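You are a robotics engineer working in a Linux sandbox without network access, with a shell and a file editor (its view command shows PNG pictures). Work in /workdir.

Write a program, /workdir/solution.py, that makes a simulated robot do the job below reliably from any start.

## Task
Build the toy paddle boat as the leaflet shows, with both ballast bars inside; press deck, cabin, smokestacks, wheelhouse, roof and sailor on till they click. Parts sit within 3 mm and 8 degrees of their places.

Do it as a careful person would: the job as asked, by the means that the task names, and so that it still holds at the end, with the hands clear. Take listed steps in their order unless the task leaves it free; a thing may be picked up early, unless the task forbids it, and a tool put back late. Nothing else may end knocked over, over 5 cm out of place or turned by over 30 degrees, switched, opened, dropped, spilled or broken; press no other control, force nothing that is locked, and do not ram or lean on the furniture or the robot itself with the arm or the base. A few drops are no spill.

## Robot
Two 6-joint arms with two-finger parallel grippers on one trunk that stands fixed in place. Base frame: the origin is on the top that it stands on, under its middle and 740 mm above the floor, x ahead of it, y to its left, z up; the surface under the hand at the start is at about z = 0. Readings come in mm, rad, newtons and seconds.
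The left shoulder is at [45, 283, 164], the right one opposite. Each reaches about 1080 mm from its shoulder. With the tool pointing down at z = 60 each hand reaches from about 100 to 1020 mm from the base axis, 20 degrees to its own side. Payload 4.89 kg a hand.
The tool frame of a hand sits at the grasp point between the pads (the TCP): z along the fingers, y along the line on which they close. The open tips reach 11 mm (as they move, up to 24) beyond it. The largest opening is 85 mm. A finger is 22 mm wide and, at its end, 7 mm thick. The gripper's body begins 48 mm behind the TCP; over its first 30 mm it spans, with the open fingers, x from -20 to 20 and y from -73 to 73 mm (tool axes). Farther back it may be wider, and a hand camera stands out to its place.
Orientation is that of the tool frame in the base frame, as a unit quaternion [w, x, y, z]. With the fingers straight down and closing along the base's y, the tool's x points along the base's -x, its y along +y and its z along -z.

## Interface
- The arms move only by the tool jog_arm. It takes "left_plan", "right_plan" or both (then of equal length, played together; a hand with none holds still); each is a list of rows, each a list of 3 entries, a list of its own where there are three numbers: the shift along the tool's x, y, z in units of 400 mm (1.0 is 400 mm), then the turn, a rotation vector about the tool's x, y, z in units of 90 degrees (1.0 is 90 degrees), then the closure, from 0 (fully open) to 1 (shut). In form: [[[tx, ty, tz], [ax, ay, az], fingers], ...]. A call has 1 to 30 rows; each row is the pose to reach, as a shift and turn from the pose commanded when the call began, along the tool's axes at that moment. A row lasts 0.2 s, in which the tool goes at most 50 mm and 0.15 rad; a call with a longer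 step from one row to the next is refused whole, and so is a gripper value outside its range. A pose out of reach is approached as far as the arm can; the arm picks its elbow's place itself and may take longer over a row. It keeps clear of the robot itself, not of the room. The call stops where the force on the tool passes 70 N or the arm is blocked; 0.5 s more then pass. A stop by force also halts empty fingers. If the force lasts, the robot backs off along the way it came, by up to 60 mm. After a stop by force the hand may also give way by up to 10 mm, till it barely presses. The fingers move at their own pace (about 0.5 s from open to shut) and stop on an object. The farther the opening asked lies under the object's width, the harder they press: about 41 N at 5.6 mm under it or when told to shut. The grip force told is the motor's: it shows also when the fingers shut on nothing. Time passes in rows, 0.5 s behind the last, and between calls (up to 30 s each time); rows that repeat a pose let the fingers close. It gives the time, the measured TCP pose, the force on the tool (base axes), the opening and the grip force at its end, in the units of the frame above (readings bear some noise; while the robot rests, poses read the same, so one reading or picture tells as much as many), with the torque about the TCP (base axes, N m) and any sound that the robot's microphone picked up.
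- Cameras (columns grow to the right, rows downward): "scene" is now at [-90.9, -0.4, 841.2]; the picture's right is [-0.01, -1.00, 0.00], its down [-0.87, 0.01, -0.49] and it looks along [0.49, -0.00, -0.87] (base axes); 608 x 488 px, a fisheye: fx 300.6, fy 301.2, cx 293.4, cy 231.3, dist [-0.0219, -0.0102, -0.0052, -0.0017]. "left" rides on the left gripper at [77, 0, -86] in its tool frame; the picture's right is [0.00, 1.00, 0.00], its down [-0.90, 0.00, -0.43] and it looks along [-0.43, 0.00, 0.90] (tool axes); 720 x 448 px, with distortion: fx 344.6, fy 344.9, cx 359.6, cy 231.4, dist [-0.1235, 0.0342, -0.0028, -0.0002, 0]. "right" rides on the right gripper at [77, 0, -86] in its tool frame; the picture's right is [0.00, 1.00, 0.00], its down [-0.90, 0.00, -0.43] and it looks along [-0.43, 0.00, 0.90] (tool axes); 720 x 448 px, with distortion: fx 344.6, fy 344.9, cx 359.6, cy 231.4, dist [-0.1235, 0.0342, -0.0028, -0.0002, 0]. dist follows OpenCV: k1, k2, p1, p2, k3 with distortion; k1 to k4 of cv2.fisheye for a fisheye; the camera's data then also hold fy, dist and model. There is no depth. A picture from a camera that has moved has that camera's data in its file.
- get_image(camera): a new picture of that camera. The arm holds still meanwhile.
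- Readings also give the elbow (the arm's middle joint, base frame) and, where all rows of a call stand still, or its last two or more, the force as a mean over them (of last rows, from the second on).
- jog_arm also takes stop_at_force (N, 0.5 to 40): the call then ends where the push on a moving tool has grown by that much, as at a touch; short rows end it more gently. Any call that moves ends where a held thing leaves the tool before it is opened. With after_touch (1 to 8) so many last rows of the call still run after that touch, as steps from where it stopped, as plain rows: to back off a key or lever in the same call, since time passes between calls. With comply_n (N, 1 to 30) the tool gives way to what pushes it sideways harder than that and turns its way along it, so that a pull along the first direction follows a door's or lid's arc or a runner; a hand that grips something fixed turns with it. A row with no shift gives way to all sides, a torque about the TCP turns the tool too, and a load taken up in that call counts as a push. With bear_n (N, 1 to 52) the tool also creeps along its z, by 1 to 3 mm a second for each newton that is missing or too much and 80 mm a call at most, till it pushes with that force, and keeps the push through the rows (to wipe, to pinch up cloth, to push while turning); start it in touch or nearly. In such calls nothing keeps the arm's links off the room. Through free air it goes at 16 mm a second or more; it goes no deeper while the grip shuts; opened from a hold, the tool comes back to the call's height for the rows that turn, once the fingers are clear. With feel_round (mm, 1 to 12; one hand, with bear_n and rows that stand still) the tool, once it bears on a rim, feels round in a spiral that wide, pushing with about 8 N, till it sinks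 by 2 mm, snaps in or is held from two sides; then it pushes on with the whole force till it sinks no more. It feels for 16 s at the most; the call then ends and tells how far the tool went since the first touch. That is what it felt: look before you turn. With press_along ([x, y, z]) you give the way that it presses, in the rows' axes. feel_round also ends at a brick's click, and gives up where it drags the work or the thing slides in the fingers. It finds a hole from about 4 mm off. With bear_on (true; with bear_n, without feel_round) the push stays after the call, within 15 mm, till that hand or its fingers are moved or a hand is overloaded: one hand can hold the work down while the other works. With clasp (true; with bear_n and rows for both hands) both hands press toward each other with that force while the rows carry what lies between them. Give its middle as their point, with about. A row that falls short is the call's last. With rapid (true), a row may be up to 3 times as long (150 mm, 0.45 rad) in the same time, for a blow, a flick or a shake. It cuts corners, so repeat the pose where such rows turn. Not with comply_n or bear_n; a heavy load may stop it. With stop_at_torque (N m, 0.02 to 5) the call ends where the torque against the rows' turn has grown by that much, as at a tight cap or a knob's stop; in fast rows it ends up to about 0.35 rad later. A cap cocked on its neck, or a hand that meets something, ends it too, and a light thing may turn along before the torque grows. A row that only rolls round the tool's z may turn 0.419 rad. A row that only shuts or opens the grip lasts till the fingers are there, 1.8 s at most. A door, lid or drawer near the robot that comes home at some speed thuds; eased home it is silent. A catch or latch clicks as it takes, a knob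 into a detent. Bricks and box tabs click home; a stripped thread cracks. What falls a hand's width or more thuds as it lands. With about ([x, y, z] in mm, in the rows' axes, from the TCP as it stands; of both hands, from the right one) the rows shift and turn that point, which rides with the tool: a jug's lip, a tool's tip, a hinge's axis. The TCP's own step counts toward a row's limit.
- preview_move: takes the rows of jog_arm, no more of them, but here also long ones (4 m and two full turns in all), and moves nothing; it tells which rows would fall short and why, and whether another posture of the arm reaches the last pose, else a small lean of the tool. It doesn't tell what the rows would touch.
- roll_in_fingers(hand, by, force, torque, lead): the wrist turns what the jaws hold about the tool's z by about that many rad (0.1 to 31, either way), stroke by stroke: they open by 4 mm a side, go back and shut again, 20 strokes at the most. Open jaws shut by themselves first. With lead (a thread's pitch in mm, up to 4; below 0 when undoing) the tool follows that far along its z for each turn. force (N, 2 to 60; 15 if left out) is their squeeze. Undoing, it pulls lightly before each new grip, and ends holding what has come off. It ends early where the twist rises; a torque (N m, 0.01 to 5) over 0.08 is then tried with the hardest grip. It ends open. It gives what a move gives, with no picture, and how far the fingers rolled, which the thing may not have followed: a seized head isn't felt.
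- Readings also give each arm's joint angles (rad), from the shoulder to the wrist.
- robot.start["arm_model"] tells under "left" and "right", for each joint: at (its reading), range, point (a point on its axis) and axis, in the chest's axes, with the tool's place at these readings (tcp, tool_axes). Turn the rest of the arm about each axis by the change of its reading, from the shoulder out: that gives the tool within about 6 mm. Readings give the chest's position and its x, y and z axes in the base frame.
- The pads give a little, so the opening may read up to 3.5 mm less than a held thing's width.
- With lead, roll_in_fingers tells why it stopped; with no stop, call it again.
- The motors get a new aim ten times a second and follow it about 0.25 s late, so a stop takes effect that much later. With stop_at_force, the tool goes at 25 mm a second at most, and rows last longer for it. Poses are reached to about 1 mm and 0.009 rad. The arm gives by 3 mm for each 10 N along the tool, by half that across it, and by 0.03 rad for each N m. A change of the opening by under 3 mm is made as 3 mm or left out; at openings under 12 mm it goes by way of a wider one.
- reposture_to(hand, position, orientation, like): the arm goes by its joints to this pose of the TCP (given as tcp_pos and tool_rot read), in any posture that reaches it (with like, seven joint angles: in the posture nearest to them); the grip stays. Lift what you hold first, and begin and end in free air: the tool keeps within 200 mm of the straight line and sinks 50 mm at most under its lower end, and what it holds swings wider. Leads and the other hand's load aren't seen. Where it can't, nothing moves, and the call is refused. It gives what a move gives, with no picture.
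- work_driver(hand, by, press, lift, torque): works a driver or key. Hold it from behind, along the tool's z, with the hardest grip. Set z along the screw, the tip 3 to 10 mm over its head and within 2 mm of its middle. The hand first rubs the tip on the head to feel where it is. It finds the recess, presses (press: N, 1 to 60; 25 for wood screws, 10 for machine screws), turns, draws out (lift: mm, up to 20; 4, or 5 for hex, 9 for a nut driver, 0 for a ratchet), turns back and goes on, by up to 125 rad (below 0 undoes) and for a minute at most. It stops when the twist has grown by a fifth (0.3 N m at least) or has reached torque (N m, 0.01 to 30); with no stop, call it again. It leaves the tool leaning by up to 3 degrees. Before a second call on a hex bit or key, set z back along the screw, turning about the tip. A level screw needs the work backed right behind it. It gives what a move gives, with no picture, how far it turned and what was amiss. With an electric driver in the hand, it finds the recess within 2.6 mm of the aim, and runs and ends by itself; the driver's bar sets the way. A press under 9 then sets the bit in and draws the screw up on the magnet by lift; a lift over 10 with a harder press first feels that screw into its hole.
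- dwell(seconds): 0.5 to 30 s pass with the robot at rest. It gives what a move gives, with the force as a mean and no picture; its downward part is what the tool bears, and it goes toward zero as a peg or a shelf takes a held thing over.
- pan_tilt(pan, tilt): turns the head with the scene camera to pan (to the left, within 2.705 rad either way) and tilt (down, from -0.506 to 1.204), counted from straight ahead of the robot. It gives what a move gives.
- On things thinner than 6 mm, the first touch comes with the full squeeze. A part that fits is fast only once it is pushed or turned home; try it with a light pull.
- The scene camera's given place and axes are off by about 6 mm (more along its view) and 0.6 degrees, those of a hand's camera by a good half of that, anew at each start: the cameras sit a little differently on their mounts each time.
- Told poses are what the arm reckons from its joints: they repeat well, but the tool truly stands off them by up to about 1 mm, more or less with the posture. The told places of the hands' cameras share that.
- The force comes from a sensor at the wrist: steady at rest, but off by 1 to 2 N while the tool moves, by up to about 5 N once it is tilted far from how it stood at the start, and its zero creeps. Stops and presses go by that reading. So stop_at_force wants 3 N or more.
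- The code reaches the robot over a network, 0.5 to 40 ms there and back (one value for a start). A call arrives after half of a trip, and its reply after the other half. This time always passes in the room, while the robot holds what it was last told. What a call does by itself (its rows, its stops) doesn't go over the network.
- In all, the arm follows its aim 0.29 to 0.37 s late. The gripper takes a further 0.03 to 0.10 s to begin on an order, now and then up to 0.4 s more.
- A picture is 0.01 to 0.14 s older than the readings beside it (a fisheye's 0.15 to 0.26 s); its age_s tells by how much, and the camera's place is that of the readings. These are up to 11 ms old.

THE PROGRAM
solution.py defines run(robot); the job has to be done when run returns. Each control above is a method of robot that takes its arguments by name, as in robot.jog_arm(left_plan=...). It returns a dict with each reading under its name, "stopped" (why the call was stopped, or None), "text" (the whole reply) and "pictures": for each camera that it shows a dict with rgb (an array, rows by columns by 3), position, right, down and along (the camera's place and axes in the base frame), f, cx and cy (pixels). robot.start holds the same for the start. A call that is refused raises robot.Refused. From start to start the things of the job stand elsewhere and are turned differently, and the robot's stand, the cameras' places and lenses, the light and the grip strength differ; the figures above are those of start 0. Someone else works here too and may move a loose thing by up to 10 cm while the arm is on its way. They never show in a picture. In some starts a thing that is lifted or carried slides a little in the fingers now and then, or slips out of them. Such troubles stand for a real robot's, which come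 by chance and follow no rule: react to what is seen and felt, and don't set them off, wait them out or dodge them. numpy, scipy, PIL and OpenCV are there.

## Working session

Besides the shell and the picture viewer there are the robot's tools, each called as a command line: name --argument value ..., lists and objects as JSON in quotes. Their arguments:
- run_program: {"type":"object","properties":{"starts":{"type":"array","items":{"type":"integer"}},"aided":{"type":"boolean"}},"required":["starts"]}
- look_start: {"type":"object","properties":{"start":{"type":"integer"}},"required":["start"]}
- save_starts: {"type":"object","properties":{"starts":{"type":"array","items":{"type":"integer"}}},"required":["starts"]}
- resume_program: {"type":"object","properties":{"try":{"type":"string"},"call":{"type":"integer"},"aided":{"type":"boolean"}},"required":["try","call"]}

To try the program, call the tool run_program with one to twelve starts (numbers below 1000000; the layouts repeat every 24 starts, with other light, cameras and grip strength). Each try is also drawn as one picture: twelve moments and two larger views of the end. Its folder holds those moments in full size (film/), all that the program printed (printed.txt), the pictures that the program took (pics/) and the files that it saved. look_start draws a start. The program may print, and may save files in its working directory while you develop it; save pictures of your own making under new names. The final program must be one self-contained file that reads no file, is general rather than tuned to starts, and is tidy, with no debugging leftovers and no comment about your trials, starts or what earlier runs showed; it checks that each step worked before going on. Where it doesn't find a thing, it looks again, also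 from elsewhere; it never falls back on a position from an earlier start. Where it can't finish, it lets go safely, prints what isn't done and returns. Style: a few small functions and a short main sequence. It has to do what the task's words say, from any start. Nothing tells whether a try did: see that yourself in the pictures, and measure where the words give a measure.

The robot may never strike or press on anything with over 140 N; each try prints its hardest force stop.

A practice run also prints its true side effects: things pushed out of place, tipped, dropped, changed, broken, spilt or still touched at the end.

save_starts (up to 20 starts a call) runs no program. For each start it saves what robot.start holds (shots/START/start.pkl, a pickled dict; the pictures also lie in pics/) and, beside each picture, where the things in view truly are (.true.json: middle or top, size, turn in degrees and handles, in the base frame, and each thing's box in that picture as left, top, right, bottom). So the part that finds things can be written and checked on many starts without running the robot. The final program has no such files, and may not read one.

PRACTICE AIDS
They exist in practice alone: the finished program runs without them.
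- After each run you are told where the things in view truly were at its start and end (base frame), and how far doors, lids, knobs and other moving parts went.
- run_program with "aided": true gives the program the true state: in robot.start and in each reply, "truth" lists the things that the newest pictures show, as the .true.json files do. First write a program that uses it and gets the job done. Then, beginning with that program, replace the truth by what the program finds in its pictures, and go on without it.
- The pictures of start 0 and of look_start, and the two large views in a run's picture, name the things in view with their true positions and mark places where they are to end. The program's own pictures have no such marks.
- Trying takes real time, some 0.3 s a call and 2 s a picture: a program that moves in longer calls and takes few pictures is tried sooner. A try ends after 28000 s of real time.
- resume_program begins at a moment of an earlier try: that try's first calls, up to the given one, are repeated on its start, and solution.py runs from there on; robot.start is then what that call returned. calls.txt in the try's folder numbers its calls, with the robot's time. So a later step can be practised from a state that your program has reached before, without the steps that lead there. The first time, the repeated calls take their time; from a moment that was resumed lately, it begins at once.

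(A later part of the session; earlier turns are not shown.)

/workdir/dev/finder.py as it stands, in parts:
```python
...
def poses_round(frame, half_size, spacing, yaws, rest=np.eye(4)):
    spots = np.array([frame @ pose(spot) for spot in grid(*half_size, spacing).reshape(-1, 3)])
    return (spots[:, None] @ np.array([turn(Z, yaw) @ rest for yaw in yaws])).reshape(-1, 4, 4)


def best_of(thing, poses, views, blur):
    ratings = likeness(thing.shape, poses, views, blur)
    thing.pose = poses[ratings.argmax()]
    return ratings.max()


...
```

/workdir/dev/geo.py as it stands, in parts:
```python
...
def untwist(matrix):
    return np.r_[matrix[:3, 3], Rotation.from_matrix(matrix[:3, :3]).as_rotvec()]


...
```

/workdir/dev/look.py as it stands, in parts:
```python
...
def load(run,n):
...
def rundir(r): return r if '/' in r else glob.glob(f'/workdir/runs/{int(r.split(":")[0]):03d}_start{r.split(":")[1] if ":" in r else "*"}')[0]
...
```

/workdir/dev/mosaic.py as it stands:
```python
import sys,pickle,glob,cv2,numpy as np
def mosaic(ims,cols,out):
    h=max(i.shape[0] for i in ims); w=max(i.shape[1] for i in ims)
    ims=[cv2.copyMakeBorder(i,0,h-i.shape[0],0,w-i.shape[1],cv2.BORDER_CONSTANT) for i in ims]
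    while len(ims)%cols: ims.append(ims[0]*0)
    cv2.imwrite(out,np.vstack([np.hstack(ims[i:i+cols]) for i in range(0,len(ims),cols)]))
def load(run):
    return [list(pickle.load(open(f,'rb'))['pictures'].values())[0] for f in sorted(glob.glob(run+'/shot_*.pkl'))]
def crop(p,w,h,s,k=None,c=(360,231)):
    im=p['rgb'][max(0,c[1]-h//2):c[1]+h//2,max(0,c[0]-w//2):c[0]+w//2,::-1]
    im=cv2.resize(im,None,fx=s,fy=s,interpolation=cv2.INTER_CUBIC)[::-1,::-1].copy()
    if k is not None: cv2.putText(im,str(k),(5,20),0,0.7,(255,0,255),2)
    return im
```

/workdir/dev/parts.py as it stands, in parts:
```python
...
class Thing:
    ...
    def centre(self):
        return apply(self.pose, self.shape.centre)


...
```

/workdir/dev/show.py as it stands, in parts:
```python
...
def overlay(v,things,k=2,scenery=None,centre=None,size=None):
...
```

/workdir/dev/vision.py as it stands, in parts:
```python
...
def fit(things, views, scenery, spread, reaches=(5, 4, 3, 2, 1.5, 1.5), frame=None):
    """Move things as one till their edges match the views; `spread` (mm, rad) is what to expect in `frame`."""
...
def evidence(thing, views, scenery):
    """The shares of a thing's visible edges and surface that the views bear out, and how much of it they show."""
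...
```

```bash
cd /workdir; for s in 1 22; do echo == $s; grep -B7 -A2 "70 N" runs/017_start$s/log.txt | cut -c1-260; dev/lg 17:$s | grep -A3 -B8 "did not get" | cut -c1-160 | head -40; done; echo; dev/lg 17:12 | grep -i "smokestack" | head -12; dev/lg 17:1 | head -30 | cut -c1-140
```

```text
== 1
examine life ring 0.55 ERR [ 1.2 -0.7 -0.5] seat None
plan life ring 16.8 16.8
    #441 [993s] jog_arm l5  t=921 [ 663.3 -170.1   86.9] F=[ 0.3  1.4 -0.3] w=40.8 g=0.0 
    #442 [993s] dwell r0 {'seconds': 0.5} t=922 [ 192.9 -274.3  571.9] F=[ 0.3  0.1 -0.2] w=84.8 g=0.1 
    #443 [994s] picture 95 left
hover life ring [0.86 0.67 0.89] ERR [ 1.2 -0.7 -0.5]
    #444 [998s] jog_arm l17 {'stop_at_force': 4} t=926 [ 663.4 -170.7   37.9] F=[0.6 0.9 0. ] w=40.3 g=0.0 
    #445 [1001s] jog_arm l1  t=927 [ 662.3 -171.1   43.6] F=[-0.7  0.2  5.5] w=0.0 g=27.7 stops so far: 1, the hardest at 70 N | stopped in row 1 (left hand): the force on the tool passed its limit at 70 N (the readings are from after the stop); the commanded 
closed [-0.03 -0.03  0.49] 0.0
    #446 [1004s] jog_arm l1  t=929 [ 662.1 -171.1   43.7] F=[ 0.4  1.1 -0.3] w=40.0 g=0.1 stops so far: 1, the hardest at 70 N
SETBACK the fingers did not get the life ring
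    #447 [1006s] jog_arm l11  t=932 [ 662.2 -171.4  148.2] F=[ 0.2  1.1 -0.6] w=40.0 g=0.1 stops so far: 1, the hardest at 70 N
    #448 [1007s] jog_arm l3  t=933 [ 681.3 -168.9  104.6] F=[0.3 0.8 0.2] w=85.1 g=0.0 stops so far: 1, the hardest at 70 N
    #449 [1008s] dwell r0 {'seconds': 0.5} t=934 [ 193.  -274.3  571.9] F=[ 0.2  0.1 -0.2] w=84.8 g=0.0 stops so far: 1, the hardest at 70 N
    #450 [1009s] picture 96 left
    #451 [1013s] jog_arm l26  t=940 [ 652.5 -140.8   99.3] F=[ 0.4  0.8 -0.5] w=85.1 g=0.0 stops so far: 1, the hardest at 70 N
    #452 [1014s] dwell r0 {'seconds': 0.5} t=942 [ 192.9 -274.3  571.9] F=[ 0.2  0.1 -0.1] w=84.8 g=0.1 stops so far: 1, the hardest at 70 N
    #453 [1014s] picture 97 left
examine life ring 0.63 ERR [ 0.9  0.1 -0.5] seat None
plan life ring 16.5 16.5
    #454 [1020s] jog_arm l7  t=946 [ 671.2 -162.7   87.4] F=[-0.4  0.6 -0.7] w=40.0 g=0.0 stops so far: 1, the hardest at 70 N
    #455 [1020s] dwell r0 {'seconds': 0.5} t=947 [ 193.  -274.3  571.9] F=[ 0.4 -0.1 -0.1] w=84.8 g=0.1 stops so far: 1, the hardest at 70 N
    #456 [1021s] picture 98 left
hover life ring [0.8  0.81 0.92] ERR [ 0.9  0.1 -0.5]
    #457 [1024s] jog_arm l17 {'stop_at_force': 4} t=952 [ 670.5 -162.8   37.4] F=[ 0.1  0.9 -0.4] w=40.0 g=0.0 stops so far: 1, the hardest at 70 N
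    #458 [1026s] jog_arm l1  t=953 [ 670.5 -162.8   37.4] F=[ 0.   0.8 -0.6] w=28.0 g=38.0 stops so far: 1, the hardest at 70 N
closed [ 0.02 -0.18 -0.09] 28.0
    #459 [1029s] jog_arm l5 {'stop_at_force': 12} t=954 [ 670.3 -162.7   52.6] F=[-0.1  1.  -1.5] w=28.0 g=37.5 stops so far: 1, the hardest at 70 N
    #460 [1031s] jog_arm l4  t=956 [ 670.1 -163.1  144.8] F=[ 0.2  0.3 -1.6] w=28.0 g=37.8 stops so far: 1, the hardest at 70 N
    #461 [1034s] jog_arm l11  t=959 [561.3 -30.6 159.5] F=[ 0.3  0.3 -0.6] w=28.0 g=38.1 stops so far: 1, the hardest at 70 N
    #462 [1035s] dwell r0 {'seconds': 0.5} t=960 [ 192.9 -274.3  571.9] F=[ 0.4  0.1 -0.1] w=84.8 g=0.0 stops so far: 1, the hardest at 70 N
    #463 [1036s] picture 99 left
grip life ring [ 0.09 -0.65 -0.02 -0.03] [0.73 0.73 0.89] ERR [0.5 0.2 0.4]
grip life ring [ 0.22 -0.62 -0.52 -0.65] [0.73 0.74 0.89] ERR [ 0.5  0.4 -0.1]
  boat [ 0.67 -0.71 -0.07 -0.05 -0.12  0.02] [0.68 0.98 0.18] ERR [ 1.2 -0.5  0.1] yaw -0.2
    #464 [1039s] jog_arm l4  t=962 [560.  -29.7 159.8] F=[ 0.2  0.6 -1.4] w=28.0 g=37.8 stops so far: 1, the hardest at 70 N
    #465 [1046s] jog_arm l23 {'stop_at_force': 4} t=967 [559.  -30.1  92.3] F=[-0.1  1.  -0.4] w=28.0 g=37.3 stops so far: 1, the hardest at 70 N
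    #466 [1048s] dwell r0 {'seconds': 0.5} t=968 [ 192.9 -274.3  571.9] F=[ 0.6  0.  -0.1] w=84.8 g=0.0 stops so far: 1, the hardest at 70 N
    #467 [1048s] picture 100 left
grip life ring [-0.16 -0.3  -0.09  0.07] [0.45 0.45 0.63] ERR [ 0.9 -0.1  0.2]
grip life ring [-0.08 -0.28 -0.5  -0.44] [0.46 0.45 0.64] ERR [ 0.9  0.  -0.3]
  boat [ 0.17 -0.49 -0.27  0.04  0.02  0.01] [0.77 0.9  0.1 ] ERR [ 1.7 -0.3 -0.2] yaw -0.2
    #468 [1051s] jog_arm l2  t=970 [560.  -30.1  89.4] F=[ 0.4  1.2 -0.6] w=28.0 g=38.0 stops so far: 1, the hardest at 70 N
    #469 [1057s] jog_arm l24 {'stop_at_force': 4} t=975 [560.  -29.7  73.6] F=[0.4 0.5 0.4] w=28.0 g=37.7 stops so far: 1, the hardest at 70 N | stopped in row 20 (left hand): the force on the tool changed by as much as was asked; the commanded pose now lies o
down [-0.03  0.04  0.2 ] True
    #470 [1059s] jog_arm l1  t=976 [560.  -29.7  73.5] F=[-0.1  0.3 -0.3] w=36.8 g=0.1 stops so far: 1, the hardest at 70 N
    #471 [1060s] jog_arm l8  t=978 [560.5 -29.6 148.7] F=[-0.2  0.8 -1.5] w=36.8 g=0.1 stops so far: 1, the hardest at 70 N
    #472 [1061s] jog_arm l1  t=979 [560.4 -29.6 149. ] F=[ 0.   0.7 -1.5] w=36.8 g=0.1 stops so far: 1, the hardest at 70 N
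    #473 [1063s] jog_arm l13  t=982 [568.1 -18.4 140. ] F=[-0.1  0.8  0. ] w=84.8 g=0.0 stops so far: 1, the hardest at 70 N
    #474 [1064s] dwell r0 {'seconds': 0.5} t=984 [ 192.9 -274.3  571.9] F=[ 0.5 -0.1  0. ] w=84.8 g=0.0 stops so far: 1, the hardest at 70 N
    #475 [1065s] picture 101 left
    #476 [1070s] jog_arm l28  t=990 [576.9 -54.5 138.7] F=[ 0.1  1.2 -1.3] w=84.8 g=0.1 stops so far: 1, the hardest at 70 N
    #477 [1071s] dwell r0 {'seconds': 0.5} t=991 [ 192.9 -274.3  571.9] F=[ 0.4 -0.2 -0.2] w=84.8 g=0.1 stops so far: 1, the hardest at 70 N
    #478 [1071s] picture 102 left
  boat [-0.27  0.55  0.71 -0.02 -0.05 -0.01] [0.6  0.86 0.23] ERR [ 1.1 -0.5  0.5] yaw -0.2
examine life ring 0.51 ERR [ 0.3 -0.4 -0.1] seat 0
    #479 [1078s] jog_arm l8  t=996 [745.7  85.9 117.5] F=[-0.3  0.7 -0.6] w=84.8 g=0.0 stops so far: 1, the hardest at 70 N
    #480 [1078s] dwell r0 {'seconds': 0.5} t=998 [ 193.  -274.3  571.9] F=[ 0.5 -0.1  0. ] w=84.8 g=0.0 stops so far: 1, the hardest at 70 N
    #481 [1079s] picture 103 left
    #482 [1085s] jog_arm l29  t=1004 [746.1  95.5 118.2] F=[ 0.6  1.2 -0.6] w=85.1 g=0.0 stops so far: 1, the hardest at 70 N
    #483 [1086s] dwell r0 {'seconds': 0.5} t=1006 [ 192.9 -274.3  571.9] F=[ 0.4  0.1 -0.2] w=84.8 g=0.0 stops so far: 1, the hardest at 70 N
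    #484 [1087s] picture 104 left
examine sailor 0.72 ERR [-0.3 -0.6 -0.7] seat None
plan sailor 46.3 32.3
    #485 [1108s] jog_arm l23  t=1022 [719.5  84.6  86.2] F=[0.3 1.1 0.8] w=27.5 g=0.1 stops so far: 1, the hardest at 70 N
    #486 [1109s] dwell r0 {'seconds': 0.5} t=1023 [ 192.9 -274.3  571.9] F=[ 0.4 -0.1 -0.2] w=84.8 g=0.1 stops so far: 1, the hardest at 70 N
    #487 [1110s] picture 105 left
hover sailor [0.49 0.68 0.83] ERR [-0.3 -0.6 -0.7]
    #488 [1113s] jog_arm l17 {'stop_at_force': 4} t=1027 [720.4  84.8  36.1] F=[-0.1  0.9  0.8] w=27.5 g=0.2 stops so far: 1, the hardest at 70 N
    #489 [1115s] jog_arm l1  t=1028 [720.4  84.8  36.1] F=[0.1 0.7 0.9] w=16.8 g=37.9 stops so far: 1, the hardest at 70 N
closed [ 0.45 -0.09 -0.38] 16.8
    #490 [1117s] jog_arm l4 {'stop_at_force': 12} t=1030 [720.6  85.   45.8] F=[ 0.4  1.1 -0.1] w=16.8 g=37.4 stops so far: 1, the hardest at 70 N
    #491 [1119s] jog_arm l2  t=1031 [719.9  85.   99.8] F=[ 0.3  0.7 -0.5] w=16.8 g=37.9 stops so far: 1, the hardest at 70 N
    #492 [1125s] jog_arm l22  t=1036 [660.3  39.1 155.6] F=[-0.2 -0.2 -1.9] w=16.8 g=38.1 stops so far: 1, the hardest at 70 N
    #493 [1126s] dwell r0 {'seconds': 0.5} t=1037 [ 192.9 -274.3  571.9] F=[ 0.2  0.  -0.1] w=84.8 g=0.1 stops so far: 1, the hardest at 70 N
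    #494 [1127s] picture 106 left
grip sailor [ 0.15 -1.15  0.07 -0.06] [0.78 0.86 0.61] ERR [ 1.5 -0.3 -0.2]
grip sailor [-0.63 -0.94  1.94  3.83] [0.74 0.89 0.57] ERR [ 1.2 -0.7  2. ]
    #495 [1129s] jog_arm l1  t=1039 [659.4  40.  155.2] F=[-0.4 -0.8 -1.8] w=16.8 g=37.6 stops so far: 1, the hardest at 70 N
    #496 [1137s] jog_arm l30 {'stop_at_force': 4} t=1045 [659.8  39.8  66. ] F=[-0.7  0.1 -0.4] w=16.8 g=38.5 stops so far: 1, the hardest at 70 N
    #497 [1139s] jog_arm l5 {'stop_at_force': 4} t=1047 [658.6  39.6  51. ] F=[-1.1 -0.4 -1. ] w=16.8 g=37.9 stops so far: 1, the hardest at 70 N
    #498 [1140s] dwell r0 {'seconds': 0.5} t=1048 [ 192.9 -274.3  571.9] F=[ 0.2 -0.1 -0.2] w=84.8 g=0.1 stops so far: 1, the hardest at 70 N
    #499 [1141s] picture 107 left
grip sailor [ 0.16 -0.02  0.08 -0.26] [0.74 0.89 0.61] ERR [ 1.  -0.6 -0.3]
grip sailor [-0.43  0.19  2.63  3.61] [0.73 0.9  0.57] ERR [ 0.8 -0.8  2.5]
    #500 [1142s] jog_arm l2  t=1050 [659.9  39.7  47.4] F=[-0.9 -0.2 -0.9] w=16.8 g=37.9 stops so far: 1, the hardest at 70 N
    #501 [1147s] jog_arm l18 {'stop_at_force': 4} t=1053 [659.4  39.7  37. ] F=[-0.7 -0.4 -0.5] w=16.8 g=38.5 stops so far: 1, the hardest at 70 N | stopped in row 15 (left hand): the force on the tool changed by as much as was asked; the commanded pose now li
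down [0.18 0.   0.06] True
    #502 [1148s] jog_arm l1  t=1054 [659.3  39.7  36.9] F=[-1.1 -0.3 -1.7] w=24.3 g=0.1 stops so far: 1, the hardest at 70 N
    #503 [1150s] jog_arm l11  t=1057 [658.9  39.4 144. ] F=[-1.  -0.3 -1.4] w=24.3 g=0.0 stops so far: 1, the hardest at 70 N
    #504 [1153s] jog_arm l12  t=1060 [660.1  37.5 136.8] F=[ 0.4  1.2 -0.8] w=84.8 g=0.1 stops so far: 1, the hardest at 70 N
    #505 [1153s] dwell r0 {'seconds': 0.5} t=1061 [ 192.9 -274.3  571.9] F=[ 0.5 -0.2 -0.2] w=84.8 g=0.0 stops so far: 1, the hardest at 70 N
    #506 [1154s] picture 108 left
    #507 [1159s] jog_arm l28  t=1068 [673.    6.3 135.3] F=[ 0.   1.  -1.3] w=84.8 g=0.1 stops so far: 1, the hardest at 70 N
    #508 [1160s] dwell r0 {'seconds': 0.5} t=1069 [ 192.9 -274.3  571.9] F=[ 0.3 -0.3  0. ] w=84.8 g=0.1 stops so far: 1, the hardest at 70 N
    #509 [1160s] picture 109 left
examine sailor 0.69 ERR [-0.1 -1.5  3.8] seat None
plan sailor 6.4 6.4
    #510 [1167s] jog_arm l6  t=1074 [654.8  14.4  95.2] F=[ 0.9  1.6 -0.9] w=27.2 g=0.1 stops so far: 1, the hardest at 70 N
    #511 [1168s] dwell r0 {'seconds': 0.5} t=1075 [ 192.9 -274.3  571.9] F=[ 0.4 -0.3  0. ] w=84.8 g=0.1 stops so far: 1, the hardest at 70 N
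    #512 [1168s] picture 110 left
hover sailor [0.31 0.72 0.66] ERR [-0.1 -1.5  3.8]
    #513 [1172s] jog_arm l17 {'stop_at_force': 4} t=1080 [654.7  14.6  45.2] F=[ 0.4  1.5 -0.5] w=27.2 g=0.0 stops so far: 1, the hardest at 70 N
    #514 [1173s] jog_arm l1  t=1081 [654.8  14.4  45.4] F=[-0.1  1.5  1.7] w=16.8 g=38.0 stops so far: 1, the hardest at 70 N
closed [-0.01  0.79  0.24] 16.8
    #515 [1176s] jog_arm l4 {'stop_at_force': 12} t=1082 [655.3  15.2  54.6] F=[ 0.6  1.  -1.2] w=16.8 g=37.3 stops so far: 1, the hardest at 70 N
    #516 [1178s] jog_arm l5  t=1084 [654.6  15.1 180.1] F=[ 1.2  1.2 -1.1] w=16.8 g=37.7 stops so far: 1, the hardest at 70 N
    #517 [1180s] jog_arm l7  t=1086 [ 562.6 -149.4  180.5] F=[ 1.1  2.  -1. ] w=16.8 g=37.9 stops so far: 1, the hardest at 70 N
    #518 [1182s] jog_arm l1  t=1087 [ 561.9 -148.6  160.4] F=[ 0.6  1.5 -0.7] w=16.8 g=37.7 stops so far: 1, the hardest at 70 N
    #519 [1183s] dwell r0 {'seconds': 0.5} t=1088 [ 193.  -274.3  571.9] F=[ 0.3 -0.2 -0.1] w=84.8 g=0.1 stops so far: 1, the hardest at 70 N
    #520 [1183s] picture 111 left
grip sailor [-0.57 -0.73 -0.2  -0.91] [0.27 0.53 0.72] ERR [-1.1 -1.1  3.9]
grip sailor [-0.23 -0.28 -7.75  3.27] [0.5  0.48 0.78] ERR [-0.7 -1.8 -3.6]
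  boat [ 0.26  0.84 -0.58 -0.22 -0.03  0.08] [0.72 0.96 0.22] ERR [ 0.3 -0.3 -0.1] yaw -0.1
    #521 [1186s] jog_arm l2  t=1090 [ 561.5 -147.7  167.2] F=[ 0.7  1.  -1. ] w=16.8 g=37.7 stops so far: 1, the hardest at 70 N
    #522 [1192s] jog_arm l23 {'stop_at_force': 4} t=1095 [ 561.7 -147.6   99.1] F=[ 0.9  1.5 -0.2] w=16.8 g=38.3 stops so far: 1, the hardest at 70 N
    #523 [1193s] dwell r0 {'seconds': 0.5} t=1096 [ 192.9 -274.3  571.9] F=[0.3 0.  0. ] w=84.8 g=0.1 stops so far: 1, the hardest at 70 N
    #524 [1194s] picture 112 left
grip sailor [-0.12  0.15 -0.04  0.05] [0.55 0.42 0.79] ERR [-0.6 -1.9 -3.3]
grip sailor [-2.16  0.39  1.3   7.15] [0.58 0.4  0.77] ERR [-0.3  0.4 -1.9]
  boat [-0.06  0.17  0.1  -0.03  0.04  0.12] [0.97 0.97 0.07] ERR [ 0.1 -0.4  0. ] yaw 0.0
    #525 [1196s] jog_arm l2  t=1098 [ 560.7 -147.7   95.5] F=[ 0.8  1.4 -0.3] w=16.8 g=38.4 stops so far: 1, the hardest at 70 N
    #526 [1203s] jog_arm l18 {'stop_at_force': 4} t=1102 [ 561.5 -148.3   82.9] F=[0.5 1.3 1.9] w=16.8 g=37.8 stops so far: 1, the hardest at 70 N | stopped in row 17 (left hand): the force on the tool changed by as much as was asked; the commanded pose now li
down [ 0.29 -0.61 -2.35] True
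    #527 [1204s] jog_arm l1  t=1103 [ 561.4 -148.    82.4] F=[ 0.9  1.6 -0.3] w=24.3 g=0.1 stops so far: 1, the hardest at 70 N
    #528 [1206s] jog_arm l7  t=1105 [ 561.2 -147.7  149.9] F=[ 0.6  1.5 -1.3] w=24.3 g=0.0 stops so far: 1, the hardest at 70 N
    #529 [1208s] jog_arm l13  t=1109 [ 566.2 -160.1  173.1] F=[ 0.6  1.3 -0.9] w=84.8 g=0.2 stops so far: 1, the hardest at 70 N
    #530 [1209s] dwell r0 {'seconds': 0.5} t=1110 [ 192.9 -274.3  571.9] F=[ 0.4 -0.2  0. ] w=84.8 g=0.1 stops so far: 1, the hardest at 70 N
    #531 [1210s] picture 113 left
    #532 [1214s] jog_arm l28  t=1116 [ 556.7 -160.2  173.4] F=[ 0.3  1.2 -1.3] w=84.8 g=0.0 stops so far: 1, the hardest at 70 N
    #533 [1215s] dwell r0 {'seconds': 0.5} t=1117 [ 192.9 -274.3  571.9] F=[ 0.5 -0.2 -0.1] w=84.8 g=0.1 stops so far: 1, the hardest at 70 N
    #534 [1215s] picture 114 left
  boat [ 0.72  0.06  0.16  0.15 -0.01 -0.15] [0.75 0.9  0.13] ERR [ 0.3 -0.3  0.2] yaw -0.1
examine sailor 0.6 ERR [ 0.2 -0.2 -0.3] seat 0
    #535 [1218s] jog_arm l6  t=1120 [ 561.  -142.1  148.2] F=[ 0.7  0.8 -0.8] w=0.0 g=29.6 stops so far: 1, the hardest at 70 N
    #536 [1221s] jog_arm l12 {'stop_at_force': 4} t=1123 [ 561.5 -143.   113.8] F=[ 0.5  0.8 -0.8] w=0.0 g=29.2 stops so far: 1, the hardest at 70 N
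    #537 [1225s] jog_arm l13 {'stop_at_force': 4} t=1126 [ 561.7 -143.4  107.2] F=[0.3 1.3 0.5] w=0.0 g=28.2 stops so far: 1, the hardest at 70 N | stopped in row 12 (left hand): the force on the tool changed by as much as was asked; the commanded pose now lie
touch 0.5
    #538 [1229s] jog_arm l4 {'bear_n': 12} t=1128 [ 562.  -143.6  105.8] F=[-2.4  3.9 11.7] w=0.0 g=27.5 heard: snap | stops so far: 1, the hardest at 70 N
pressed sailor True
    #539 [1231s] jog_arm l5  t=1129 [ 561.6 -143.5  143. ] F=[ 0.8  0.7 -1.4] w=0.0 g=29.0 stops so far: 1, the hardest at 70 N
    #540 [1233s] jog_arm l7  t=1132 [671.7 -64.4 177.1] F=[ 0.4  0.1 -1. ] w=85.1 g=0.1 stops so far: 1, the hardest at 70 N
    #541 [1234s] dwell r0 {'seconds': 0.5} t=1133 [ 193.  -274.3  571.9] F=[ 0.3 -0.3 -0.2] w=84.8 g=0.0 stops so far: 1, the hardest at 70 N
    #542 [1234s] picture 115 left
    #543 [1239s] jog_arm l28  t=1139 [697.1 -84.1 176.1] F=[ 0.7  0.9 -0.5] w=85.1 g=0.0 stops so far: 1, the hardest at 70 N
    #544 [1241s] dwell r0 {'seconds': 0.5} t=1140 [ 192.9 -274.3  571.9] F=[ 0.4 -0.2 -0.2] w=84.8 g=0.0 stops so far: 1, the hardest at 70 N
    #545 [1241s] picture 116 left
  boat [-1.21 -0.52 -0.44  0.02 -0.04  0.02] [0.75 0.78 0.24] ERR [ 0.9 -1.5 -0.3] yaw -0.1
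examine mast 0.78 ERR [ 0.6 -0.4 -0. ] seat None
plan mast 6.6 6.6
    #546 [1247s] jog_arm l4  t=1144 [686.2 -65.4 136.3] F=[ 0.9  1.2 -0.6] w=25.9 g=0.1 stops so far: 1, the hardest at 70 N
< truncated lines 154-298 >
...  81.2 145.2] F=[-1.   0.3 -0.6] w=85.1 g=0.1 stops so far: 1, the hardest at 70 N
    #476 [1053s] jog_arm l2  t=970 [268.2  80.9 116.4] F=[-0.3  0.6  0.1] w=85.1 g=0.1 stops so far: 1, the hardest at 70 N
    #477 [1053s] dwell r0 {'seconds': 0.5} t=971 [ 125.5 -233.3  571.4] F=[ 0.2 -0.3 -0.4] w=85.1 g=0.1 stops so far: 1, the hardest at 70 N
    #478 [1054s] picture 98 left
    #479 [1055s] jog_arm l2  t=973 [267.8  81.1 144.8] F=[-0.7  0.5 -0.7] w=85.1 g=0.1 stops so far: 1, the hardest at 70 N
    #480 [1060s] jog_arm l29  t=979 [278.6  46.9 145.1] F=[-0.6  0.4 -0.1] w=85.1 g=0.1 stops so far: 1, the hardest at 70 N
    #481 [1061s] jog_arm l2  t=980 [279.6  48.  115.6] F=[-0.8  0.2  0.5] w=85.1 g=0.0 stops so far: 1, the hardest at 70 N
    #482 [1061s] dwell r0 {'seconds': 0.5} t=981 [ 125.5 -233.2  571.4] F=[ 0.  -0.5 -0.1] w=85.1 g=0.1 stops so far: 1, the hardest at 70 N
    #483 [1062s] picture 99 left
  boat [ 0.17  0.16  0.6  -0.06 -0.01  0.06] [0.74 0.92 0.24] ERR [-0.4  0.5  0.2] yaw 0.4
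examine sailor 0.69 ERR [-0.5  0.2 -0.7] seat None
plan sailor 36.0 36.0
    #484 [1069s] jog_arm l8  t=986 [261.   72.8  86.3] F=[-0.9  0.5  1.3] w=27.5 g=0.1 stops so far: 1, the hardest at 70 N
    #485 [1070s] dwell r0 {'seconds': 0.5} t=988 [ 125.5 -233.3  571.4] F=[ 0.  -0.6 -0.6] w=85.1 g=0.0 stops so far: 1, the hardest at 70 N
    #486 [1071s] picture 100 left
hover sailor [0.67 0.65 0.92] ERR [-0.5  0.2 -0.7]
    #487 [1074s] jog_arm l17 {'stop_at_force': 4} t=992 [260.9  73.4  37.3] F=[-1.2 -0.1  1.6] w=27.5 g=0.0 stops so far: 1, the hardest at 70 N
    #488 [1075s] jog_arm l1  t=993 [260.9  73.4  37.3] F=[-1.   0.1  1.4] w=16.8 g=34.7 stops so far: 1, the hardest at 70 N
closed [-0.19 -0.1   0.7 ] 16.8
    #489 [1077s] jog_arm l4 {'stop_at_force': 12} t=994 [260.7  73.1  47.6] F=[0.  0.4 1. ] w=16.8 g=34.4 stops so far: 1, the hardest at 70 N
    #490 [1080s] jog_arm l9  t=997 [260.1  73.4 179.7] F=[-1.   0.6  1.4] w=16.8 g=34.8 stops so far: 1, the hardest at 70 N
    #491 [1089s] jog_arm l30  t=1004 [292.1 -40.6 180.4] F=[-0.9  0.  -1.2] w=16.8 g=34.7 stops so far: 1, the hardest at 70 N
    #492 [1093s] jog_arm l9  t=1006 [301.5 -74.5 179.3] F=[-0.6 -0.1 -0.9] w=16.8 g=34.9 stops so far: 1, the hardest at 70 N
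    #493 [1094s] jog_arm l1  t=1007 [301.5 -74.5 159.1] F=[-0.4 -0.2 -0.3] w=16.8 g=35.2 stops so far: 1, the hardest at 70 N
    #494 [1095s] dwell r0 {'seconds': 0.5} t=1008 [ 125.6 -233.3  571.4] F=[ 0.3 -0.7 -0.3] w=85.1 g=0.0 stops so far: 1, the hardest at 70 N
    #495 [1096s] picture 101 left
grip sailor [-0.22  0.05  0.19 -0.19] [0.75 0.51 0.8 ] ERR [-0.9 -0.2  1. ]
grip sailor [0.51 0.04 1.95 0.26] [0.81 0.5  0.8 ] ERR [-0.3 -0.8  2.8]
  boat [ 0.76 -0.13 -0.14 -0.04  0.11 -0.1 ] [0.74 0.99 0.11] ERR [-0.9  1.2  0.1] yaw 0.3
    #496 [1105s] jog_arm l25 {'stop_at_force': 4} t=1014 [300.6 -74.4  84.9] F=[-0.4 -0.3 -1.1] w=16.8 g=34.8 stops so far: 1, the hardest at 70 N
    #497 [1106s] dwell r0 {'seconds': 0.5} t=1015 [ 125.6 -233.3  571.4] F=[ 0.1 -0.7 -0.4] w=85.1 g=0.0 stops so far: 1, the hardest at 70 N
    #498 [1108s] picture 102 left
grip sailor [-0.14 -0.19  0.12 -0.08] [0.68 0.37 0.81] ERR [-0.9 -0.1  0.4]
grip sailor [ 0.37 -0.19  1.41  0.25] [0.69 0.36 0.8 ] ERR [-0.5 -0.5  1.7]
  boat [ 0.16  0.24  0.44 -0.01 -0.05 -0.09] [0.9  0.96 0.09] ERR [-1.2  1.1  0.6] yaw 0.2
    #499 [1110s] jog_arm l2  t=1017 [301.7 -74.5  82.5] F=[-0.2  0.1 -1. ] w=16.8 g=34.8 stops so far: 1, the hardest at 70 N
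    #500 [1115s] jog_arm l18 {'stop_at_force': 4} t=1020 [301.  -74.5  73.6] F=[-0.1 -0.2  0.8] w=16.8 g=34.8 stops so far: 1, the hardest at 70 N | stopped in row 13 (left hand): the force on the tool changed by as much as was asked; the commanded pose now li
down [ 0.11 -0.01  1.48] True
    #501 [1116s] jog_arm l1  t=1021 [300.9 -74.6  73.5] F=[-0.4 -0.2 -1.1] w=24.3 g=0.1 stops so far: 1, the hardest at 70 N
    #502 [1118s] jog_arm l8  t=1023 [300.9 -74.  146.1] F=[ 0.1  0.4 -1.6] w=24.3 g=0.0 stops so far: 1, the hardest at 70 N
    #503 [1122s] jog_arm l24  t=1029 [282.1 -76.9 174.3] F=[-0.5 -0.2  0.5] w=85.1 g=0.0 stops so far: 1, the hardest at 70 N
    #504 [1123s] dwell r0 {'seconds': 0.5} t=1030 [ 125.6 -233.2  571.4] F=[ 0.  -0.3 -0.5] w=85.1 g=0.2 stops so far: 1, the hardest at 70 N
    #505 [1124s] picture 103 left
    #506 [1129s] jog_arm l30  t=1037 [294.8 -63.5 173.6] F=[-0.6  0.6 -0.6] w=85.1 g=0.0 stops so far: 1, the hardest at 70 N
    #507 [1132s] jog_arm l18  t=1041 [303.7 -55.  174.1] F=[-0.9  0.1 -0.8] w=85.1 g=0.2 stops so far: 1, the hardest at 70 N
    #508 [1133s] dwell r0 {'seconds': 0.5} t=1042 [ 125.5 -233.2  571.4] F=[ 0.1 -0.2 -0.3] w=85.1 g=0.1 stops so far: 1, the hardest at 70 N
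    #509 [1134s] picture 104 left
  boat [-0.34 -0.06 -0.28  0.11 -0.04  0.06] [0.85 0.99 0.18] ERR [-0.7  0.9  0.3] yaw 0.3
examine sailor 0.72 ERR [-0.1  0.8 -0.2] seat 0
    #510 [1139s] jog_arm l7  t=1046 [287.2 -59.7 148.5] F=[-0.4  0.3  0. ] w=0.0 g=28.3 stops so far: 1, the hardest at 70 N
    #511 [1141s] jog_arm l12 {'stop_at_force': 4} t=1049 [286.5 -61.2 113.4] F=[-0.7  0.3  0.4] w=0.0 g=28.4 stops so far: 1, the hardest at 70 N
    #512 [1144s] jog_arm l12 {'stop_at_force': 4} t=1051 [286.6 -60.2 107. ] F=[-0.7  0.3  0.1] w=0.0 g=28.1 heard: snap | stops so far: 1, the hardest at 70 N | stopped in row 10 (left hand): the force on the tool changed by as much as was asked; the commande
touch 0.2
pressed sailor True
    #513 [1146s] jog_arm l5  t=1053 [286.6 -59.9 149.2] F=[-0.6  0.4  0. ] w=0.0 g=28.7 stops so far: 1, the hardest at 70 N
    #514 [1148s] jog_arm l9  t=1056 [331.   84.4 176.7] F=[-0.2  0.1 -0.3] w=85.1 g=0.1 stops so far: 1, the hardest at 70 N
    #515 [1148s] dwell r0 {'seconds': 0.5} t=1056 [ 125.6 -233.2  571.4] F=[ 0.2 -0.5 -0.3] w=85.1 g=0.2 stops so far: 1, the hardest at 70 N
    #516 [1149s] picture 105 left
    #517 [1155s] jog_arm l30  t=1064 [331.4  85.7 177.6] F=[-1.  -0.3  0.6] w=85.1 g=0.1 stops so far: 1, the hardest at 70 N
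    #518 [1155s] dwell r0 {'seconds': 0.5} t=1064 [ 125.6 -233.3  571.4] F=[ 0.2 -0.2 -0.3] w=85.1 g=0.0 stops so far: 1, the hardest at 70 N
    #519 [1156s] picture 106 left
  boat [-0.52  0.29  0.06 -0.08 -0.01 -0.08] [0.87 0.9  0.24] ERR [-0.6  0.3  0.3] yaw 0.2
examine mast 0.65 ERR [-0.1 -0.3  0. ] seat None
plan mast 6.4 6.4
    #520 [1162s] jog_arm l5  t=1069 [317.8  85.  135.7] F=[-0.3  0.1  0.9] w=25.9 g=0.1 stops so far: 1, the hardest at 70 N
    #521 [1163s] dwell r0 {'seconds': 0.5} t=1070 [ 125.5 -233.3  571.4] F=[ 0.4 -0.5 -0.4] w=85.1 g=0.0 stops so far: 1, the hardest at 70 N
    #522 [1164s] picture 107 left
hover mast [0.68 0.74 0.81] ERR [-0.1 -0.3  0. ]
    #523 [1167s] jog_arm l17 {'stop_at_force': 4} t=1074 [318.2  84.3  85.4] F=[-0.3 -0.4  0.6] w=25.9 g=0.0 stops so far: 1, the hardest at 70 N
    #524 [1169s] jog_arm l1  t=1075 [318.2  84.3  85.4] F=[-0.9 -0.3  0.6] w=14.7 g=35.2 stops so far: 1, the hardest at 70 N
closed [ 0.45 -0.26 -0.15] 14.7
    #525 [1171s] jog_arm l7 {'stop_at_force': 12} t=1077 [318.1  84.7 104.3] F=[-1.   0.2 -0.1] w=14.7 g=34.7 stops so far: 1, the hardest at 70 N
    #526 [1173s] jog_arm l2  t=1078 [317.8  84.4 145.1] F=[-0.5  0.7  0.1] w=14.7 g=34.4 stops so far: 1, the hardest at 70 N
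    #527 [1175s] jog_arm l5  t=1080 [190.2  34.9 200.6] F=[-0.2  0.1  0. ] w=14.7 g=35.2 stops so far: 1, the hardest at 70 N
    #528 [1176s] dwell r0 {'seconds': 0.5} t=1081 [ 125.6 -233.3  571.4] F=[ 0.3 -0.5 -0.5] w=85.1 g=0.0 stops so far: 1, the hardest at 70 N
    #529 [1177s] picture 108 left
grip mast [-0.31 -0.6  -0.19 -0.  ] [0.77 0.5  0.94] ERR [-0.3  0.8 -0.1]
grip mast [-1.35 -0.61  1.05 -0.51] [0.76 0.5  0.94] ERR [-0.3  1.6  1.2]
  boat [ 0.44 -0.68 -0.36  0.04  0.03  0.11] [0.93 0.95 0.23] ERR [-0.4  1.1 -0. ] yaw 0.3
    #530 [1184s] jog_arm l19 {'stop_at_force': 4} t=1086 [190.7  35.4 144.9] F=[-0.8  0.2  0. ] w=14.7 g=34.7 stops so far: 1, the hardest at 70 N
    #531 [1185s] dwell r0 {'seconds': 0.5} t=1087 [ 125.5 -233.3  571.4] F=[ 0.2 -0.4 -0.4] w=85.1 g=0.0 stops so far: 1, the hardest at 70 N
    #532 [1185s] picture 109 left
grip mast [-0.13 -0.33 -0.07  0.02] [0.81 0.45 0.93] ERR [-0.4  0.4 -0.7]
grip mast [-0.71 -0.33  0.67 -0.24] [0.8  0.44 0.93] ERR [-0.4  0.8  0.1]
  boat [ 0.32  0.16  0.03 -0.05  0.03  0.02] [0.81 0.96 0.2 ] ERR [-0.7  1.2  0. ] yaw 0.3
    #533 [1188s] jog_arm l2  t=1089 [190.6  35.3 141.7] F=[-1.   0.4 -0.1] w=14.7 g=34.8 stops so far: 1, the hardest at 70 N
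    #534 [1195s] jog_arm l27 {'stop_at_force': 4} t=1094 [190.   35.5 121.7] F=[-0.4  0.   0. ] w=14.7 g=34.7 stops so far: 1, the hardest at 70 N | stopped in row 22 (left hand): the force on the tool changed by as much as was asked; the commanded pose now li
down [-0.22  0.05 -0.07] True
    #535 [1197s] jog_arm l1  t=1095 [190.   35.5 121.7] F=[-0.5 -0.3 -0.2] w=23.7 g=0.1 stops so far: 1, the hardest at 70 N
    #536 [1199s] jog_arm l3  t=1096 [189.7  35.8 148.1] F=[-1.  -0.1 -0.4] w=23.7 g=0.0 stops so far: 1, the hardest at 70 N
    #537 [1200s] jog_arm l5  t=1098 [203.5  37.1 213.8] F=[-1.3  0.5  0. ] w=84.8 g=0.2 stops so far: 1, the hardest at 70 N
    #538 [1201s] dwell r0 {'seconds': 0.5} t=1099 [ 125.6 -233.2  571.4] F=[ 0.  -0.3 -0.3] w=85.1 g=0.1 stops so far: 1, the hardest at 70 N
    #539 [1202s] picture 110 left
    #540 [1207s] jog_arm l25  t=1105 [178.   17.8 212.8] F=[-1.   0.  -0.4] w=84.8 g=0.1 stops so far: 1, the hardest at 70 N
    #541 [1208s] dwell r0 {'seconds': 0.5} t=1106 [ 125.5 -233.3  571.4] F=[ 0.5 -0.6 -0.1] w=85.1 g=0.0 stops so far: 1, the hardest at 70 N
    #542 [1208s] picture 111 left
  boat [-0.53 -0.29  0.03  0.05 -0.08 -0.13] [0.78 0.98 0.22] ERR [-0.4  1.1  0. ] yaw 0.2
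examine mast 0.65 ERR [-0.9  0.9 -0. ] seat 0
    #543 [1212s] jog_arm l10  t=1109 [ 319. -107.  152.] F=[-1.1  0.3  0.5] w=84.8 g=0.1 stops so far: 1, the hardest at 70 N
    #544 [1213s] dwell r0 {'seconds': 0.5} t=1110 [ 125.6 -233.3  571.4] F=[ 0.  -0.5 -0.4] w=85.1 g=0.0 stops so far: 1, the hardest at 70 N
    #545 [1213s] picture 112 left
    #546 [1218s] jog_arm l30  t=1117 [ 329.  -110.3  151.8] F=[-0.6  0.1 -0.1] w=84.8 g=0.1 stops so far: 1, the hardest at 70 N
    #547 [1220s] jog_arm l6  t=1119 [ 330.8 -110.5  151.7] F=[-1.   0.  -0.1] w=84.8 g=0.2 stops so far: 1, the hardest at 70 N
    #548 [1220s] dwell r0 {'seconds': 0.5} t=1120 [ 125.5 -233.3  571.4] F=[-0.1 -0.3 -0.4] w=85.1 g=0.0 stops so far: 1, the hardest at 70 N
    #549 [1221s] picture 113 left
  boat [ 0.53  0.72  0.02  0.01  0.04 -0.06] [0.85 0.96 0.19] ERR [-1.3  0.9  0. ] yaw 0.1
examine paddle wheel 0.63 ERR [-0.7  0.8 -0.5] seat 0
    #550 [1225s] jog_arm l11  t=1124 [218.2  32.2 140.4] F=[-0.7  0.6  0.1] w=84.8 g=0.0 stops so far: 1, the hardest at 70 N
    #551 [1225s] dwell r0 {'seconds': 0.5} t=1125 [ 125.6 -233.3  571.4] F=[ 0.  -0.5 -0.3] w=85.1 g=0.1 stops so far: 1, the hardest at 70 N
    #552 [1226s] picture 114 left
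    #553 [1231s] jog_arm l29  t=1132 [226.2  -3.5 139.6] F=[-1.1 -0.1  0.5] w=84.8 g=0.1 stops so far: 1, the hardest at 70 N
    #554 [1232s] dwell r0 {'seconds': 0.5} t=1133 [ 125.6 -233.3  571.4] F=[-0.1 -0.5 -0.4] w=85.1 g=0.1 stops so far: 1, the hardest at 70 N
    #555 [1233s] picture 115 left
  boat [-0.54 -0.3   0.25 -0.06  0.05  0.1 ] [0.74 0.89 0.22] ERR [-0.7  0.8  0.3] yaw 0.2
examine life ring 0.71 ERR [-0.8 -0.1 -0.5] seat 0
    #556 [1235s] jog_arm l1  t=1134 [226.3  -3.6 146.3] F=[-0.7 -0.3 -0.1] w=84.8 g=0.1 stops so far: 1, the hardest at 70 N
    #557 [1241s] jog_arm l30  t=1141 [227.1 279.4 521.3] F=[-0.8  0.2 -0.1] w=84.8 g=0.1 stops so far: 1, the hardest at 70 N
    #558 [1242s] jog_arm l4  t=1142 [228.4 317.2 571.9] F=[-0.5 -0.1  0. ] w=84.8 g=0.0 stops so far: 1, the hardest at 70 N
#427 pressed roof True
#434 P88 P89  boat [-0.47 0.41 0.38 -0.19 0.11 0.35] [0.67 0.98 0.21] ERR [-0.6 0.4 0.3] yaw 0.6
#434 examine life ring 0.74 ERR [-0.1 -0.2 -0.5] seat None
#434 plan life ring 13.1 13.1
#437 P90 hover life ring [0.79 0.87 0.25] ERR [-0.1 -0.2 -0.5]
 #440 [972s] jog_arm l1 t=899 [335.9 51.7 43.4] F=[-0.8 1. 6.1] w=0.0 g=24.7 stops so far: 1, the hardest at 70 N | stopped in row 1 (left hand): the force on t
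#440 closed [-0.01 -0.15 0.22] 0.0
 #441 [975s] jog_arm l1 t=901 [335.8 51.8 43.5] F=[-0.2 0.2 0.5] w=40.0 g=0.1 stops so far: 1, the hardest at 70 N
#441 SETBACK the fingers did not get the life ring
 #442 [977s] jog_arm l11 t=903 [334.9 52.2 148.4] F=[-0.7 0.4 0.5] w=40.0 g=0.2 stops so far: 1, the hardest at 70 N
 #443 [978s] jog_arm l3 t=905 [357.1 37.7 103.8] F=[-0.8 0.4 0.8] w=84.8 g=0.0 stops so far: 1, the hardest at 70 N
 #444 [979s] dwell r0 {'seconds': 0.5} t=906 [ 125.6 -233.3 571.4] F=[ 0.4 -0.4 -0.2] w=85.1 g=0.0 stops so far: 1, the hardest at 70 N

#52 survey smokestack 0.8 ERR [-0.3 -0.5 -1.6]
#52 survey smokestack 0.56 ERR [ 0.3 -0.2 -0.2]
#237 examine smokestack 0.8 ERR [ 0.4 0.1 -0.1] seat None
#237 plan smokestack inf inf
#237 SETBACK no hand can take the smokestack
#245 examine smokestack 0.78 ERR [ 0.5 0.1 -0.1] seat None
#245 plan smokestack inf inf
#245 SETBACK no hand can take the smokestack
#253 examine smokestack 0.76 ERR [ 0.5 -0. -0.1] seat None
#253 plan smokestack inf inf
#253 SETBACK no hand can take the smokestack
#261 examine smokestack 0.76 ERR [ 0.5 0.1 -0.1] seat None
#6 P1 calibration cost right 1.5087031789303424
#10 P2 right view [566.93 -69.8 2.8 ] [0.79 0.99 0.38]
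#13 P3 right view [566.83 -68.86 3.16] [0.84 1. 0.41]
#16 P4 right view [565.18 -67.15 5.57] [0.45 0.98 0.9 ]
#18 P5 right view [565.16 -67.17 5.65] [0.45 0.98 0.9 ]
#20 P6 right view [565.15 -67.16 5.69] [0.45 0.98 0.91]
#20  rms [0.25]
#20 right calib [ -0.89 1.48 -3.08 3.73 -10.58 -6.17] [564.4 -69.43 9. ] 90.53
#20 SETBACK the right camera has too few good views of the hull
#24 P7 calibration cost left 2.329908571363913
#28 P8 left view [557.16 -63.27 15.34] [0.76 1. 0.92]
#28  rms [0.15]
#28 left calib [ 1.24 -1.97 4.16 2.77 2.11 0.17] [556.38 -62.87 9. ] 89.9
#32 P9 left view [564.91 -71.99 9.88] [0.77 1. 0.95]
#32  rms [0.11 0.23]
#32 left calib [-2.19 0.83 7.64 1.44 -0.61 -0.99] [560.72 -67.47 9. ] 89.94
#35 P10 left view [560.82 -67.24 9.42] [0.73 1. 0.94]
#35  rms [0.12 0.26 0.19]
#35 left calib [-1.96 0.87 8.03 1.82 -0.93 -2.6 ] [560.67 -67.45 9. ] 90.06
#39 P11 left view [560.59 -67.01 9.13] [0.72 1. 0.96]
#39  rms [0.2 0.24 0.19 0.27]
#39 left calib [-2.56 1.12 8.12 2.8 1.03 -2.87] [560.57 -67.25 9. ] 90.12
#42 P12 left view [561.38 -65.96 7.79] [0.66 0.99 0.95]
#42  rms [0.27 0.21 0.31 0.75 1.09]
#42 left calib [-3.47 0.94 8.24 2.27 5.45 -7.84] [560.56 -67.01 9. ] 90.4
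#42 calibration cost right 3.0277214651905258
#48 P13 right view [565.84 -73.81 6.9 ] [0.76 1. 0.91]
#48  rms [0.18]
#48 right calib [-1.28 2.11 -4.36 0.15 -3.1 -1.54] [566.71 -70.62 9. ] 89.72
#52 P14 right view [552.94 -65.13 8.35] [0.77 0.99 0.88]
```

View /workdir/runs/017_start9/film.png

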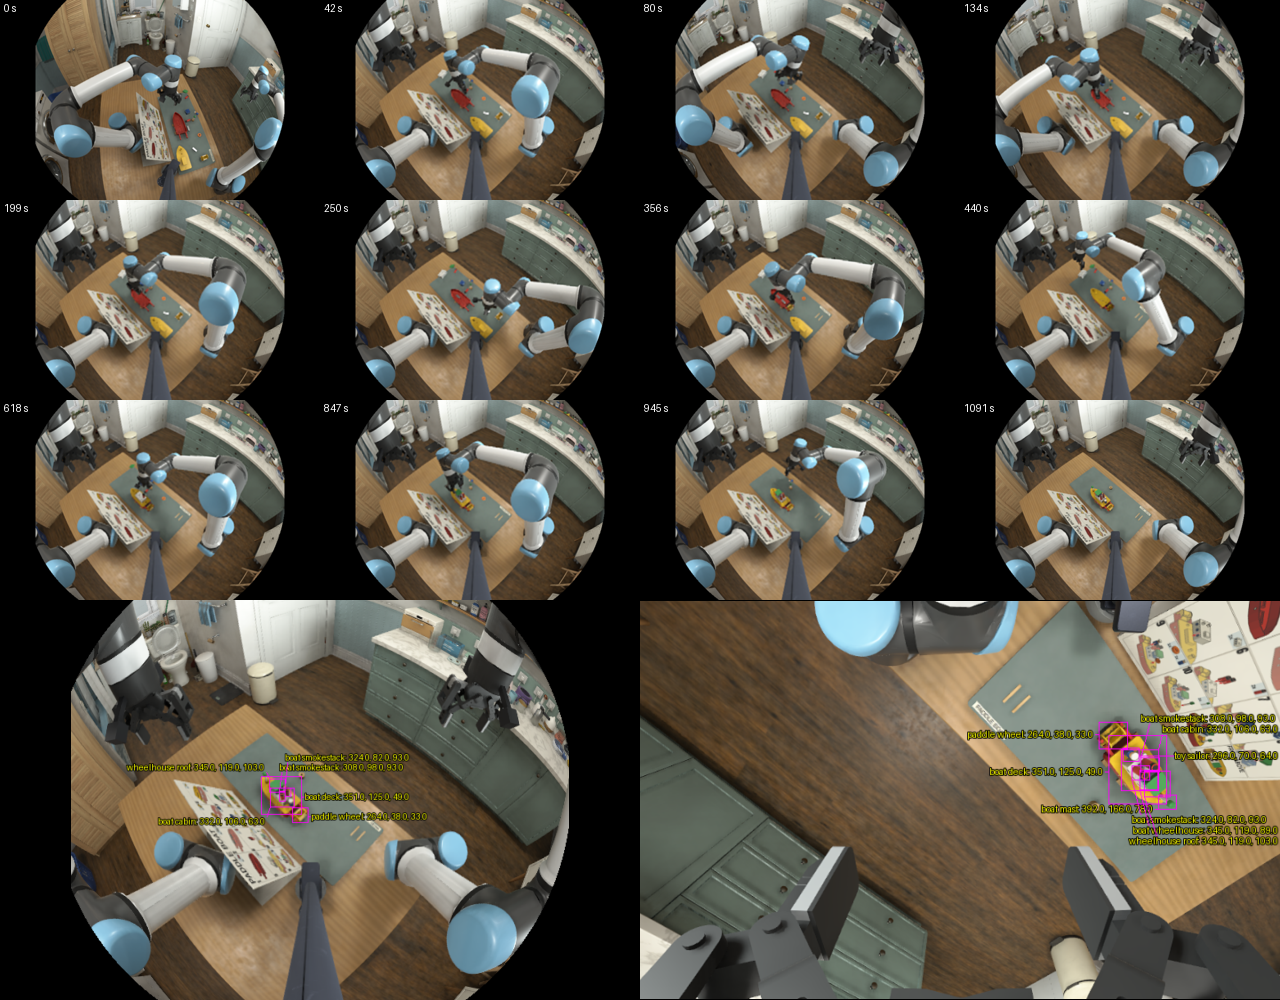

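```bash
cd /workdir/dev; export OMP_NUM_THREADS=1 OPENBLAS_NUM_THREADS=1; sed -i 's/|70 N|slip/|passed its limit|slip/; s/{s=\$0; sub/{s=$0; sub(\/stops so far[^|]*\/,"",s); sub/' lg; cat > t_cal.py <<'E'
from look import *
np.set_printoptions(precision=2, suppress=True, linewidth=200)
run=rundir(sys.argv[1]); ims=[]
for n in sys.argv[2:]:
    v,things=load(run,int(n)); hull=things[2]; known=[t for t in things if t.pose is not None]; before=hull.pose
    best_of(hull, poses_round(before, (12, 12), 4, (-2, 0, 2)), [v], 3)
    fit([hull], [v], known, (10, 10, 4, 0.01, 0.01, 0.05), (6, 5, 4, 3, 2, 2, 1.5, 1.5))
    print(n,untwist(inv(before)@hull.pose)*[1,1,1,57,57,57],np.array(evidence(hull,[v],known)))
    ims.append(overlay(v,[hull],1.5,known,hull.centre(),(900,520)))
mosaic(ims,2,'/workdir/v/a.png')
E
cat show.py; python t_cal.py 17:1 2 4 11 12
```

```text
from vision import *
from mosaic import mosaic
np.set_printoptions(precision=2, suppress=True, linewidth=160)
def overlay(v,things,k=2,scenery=None,centre=None,size=None):
    im=cv2.resize(np.uint8(np.clip(v.image[:,:,::-1],0,255)),None,fx=k,fy=k,interpolation=cv2.INTER_CUBIC)
    for t in things:
        if t.pose is None: continue
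        p,_,_,_,o=trace(v,t,things if scenery is None else scenery,2)
        for u,s in zip(v.project(p),o): cv2.circle(im,tuple(np.round(((u+.5)*k-.5)*16).astype(int)),10,(255,255,0) if s else (255,0,255),-1,cv2.LINE_AA,4)
    if centre is not None:
        c=(v.project(np.array(centre,float))*k); im=cv2.getRectSubPix(im,size,(float(c[0]),float(c[1])))
    return im
2 [-5.79  2.05 -6.2  -0.28  0.31 -0.43] [0.79 0.99 0.38]
4 [-3.14  3.8  -3.43 -0.59 -1.01  0.5 ] [0.45 0.98 0.9 ]
11 [ 0.44  0.08  0.13 -0.58 -0.15  0.07] [0.72 1.   0.96]
12 [ 1.28 -0.81 -1.21 -0.81  0.83 -0.31] [0.66 0.99 0.95]
```

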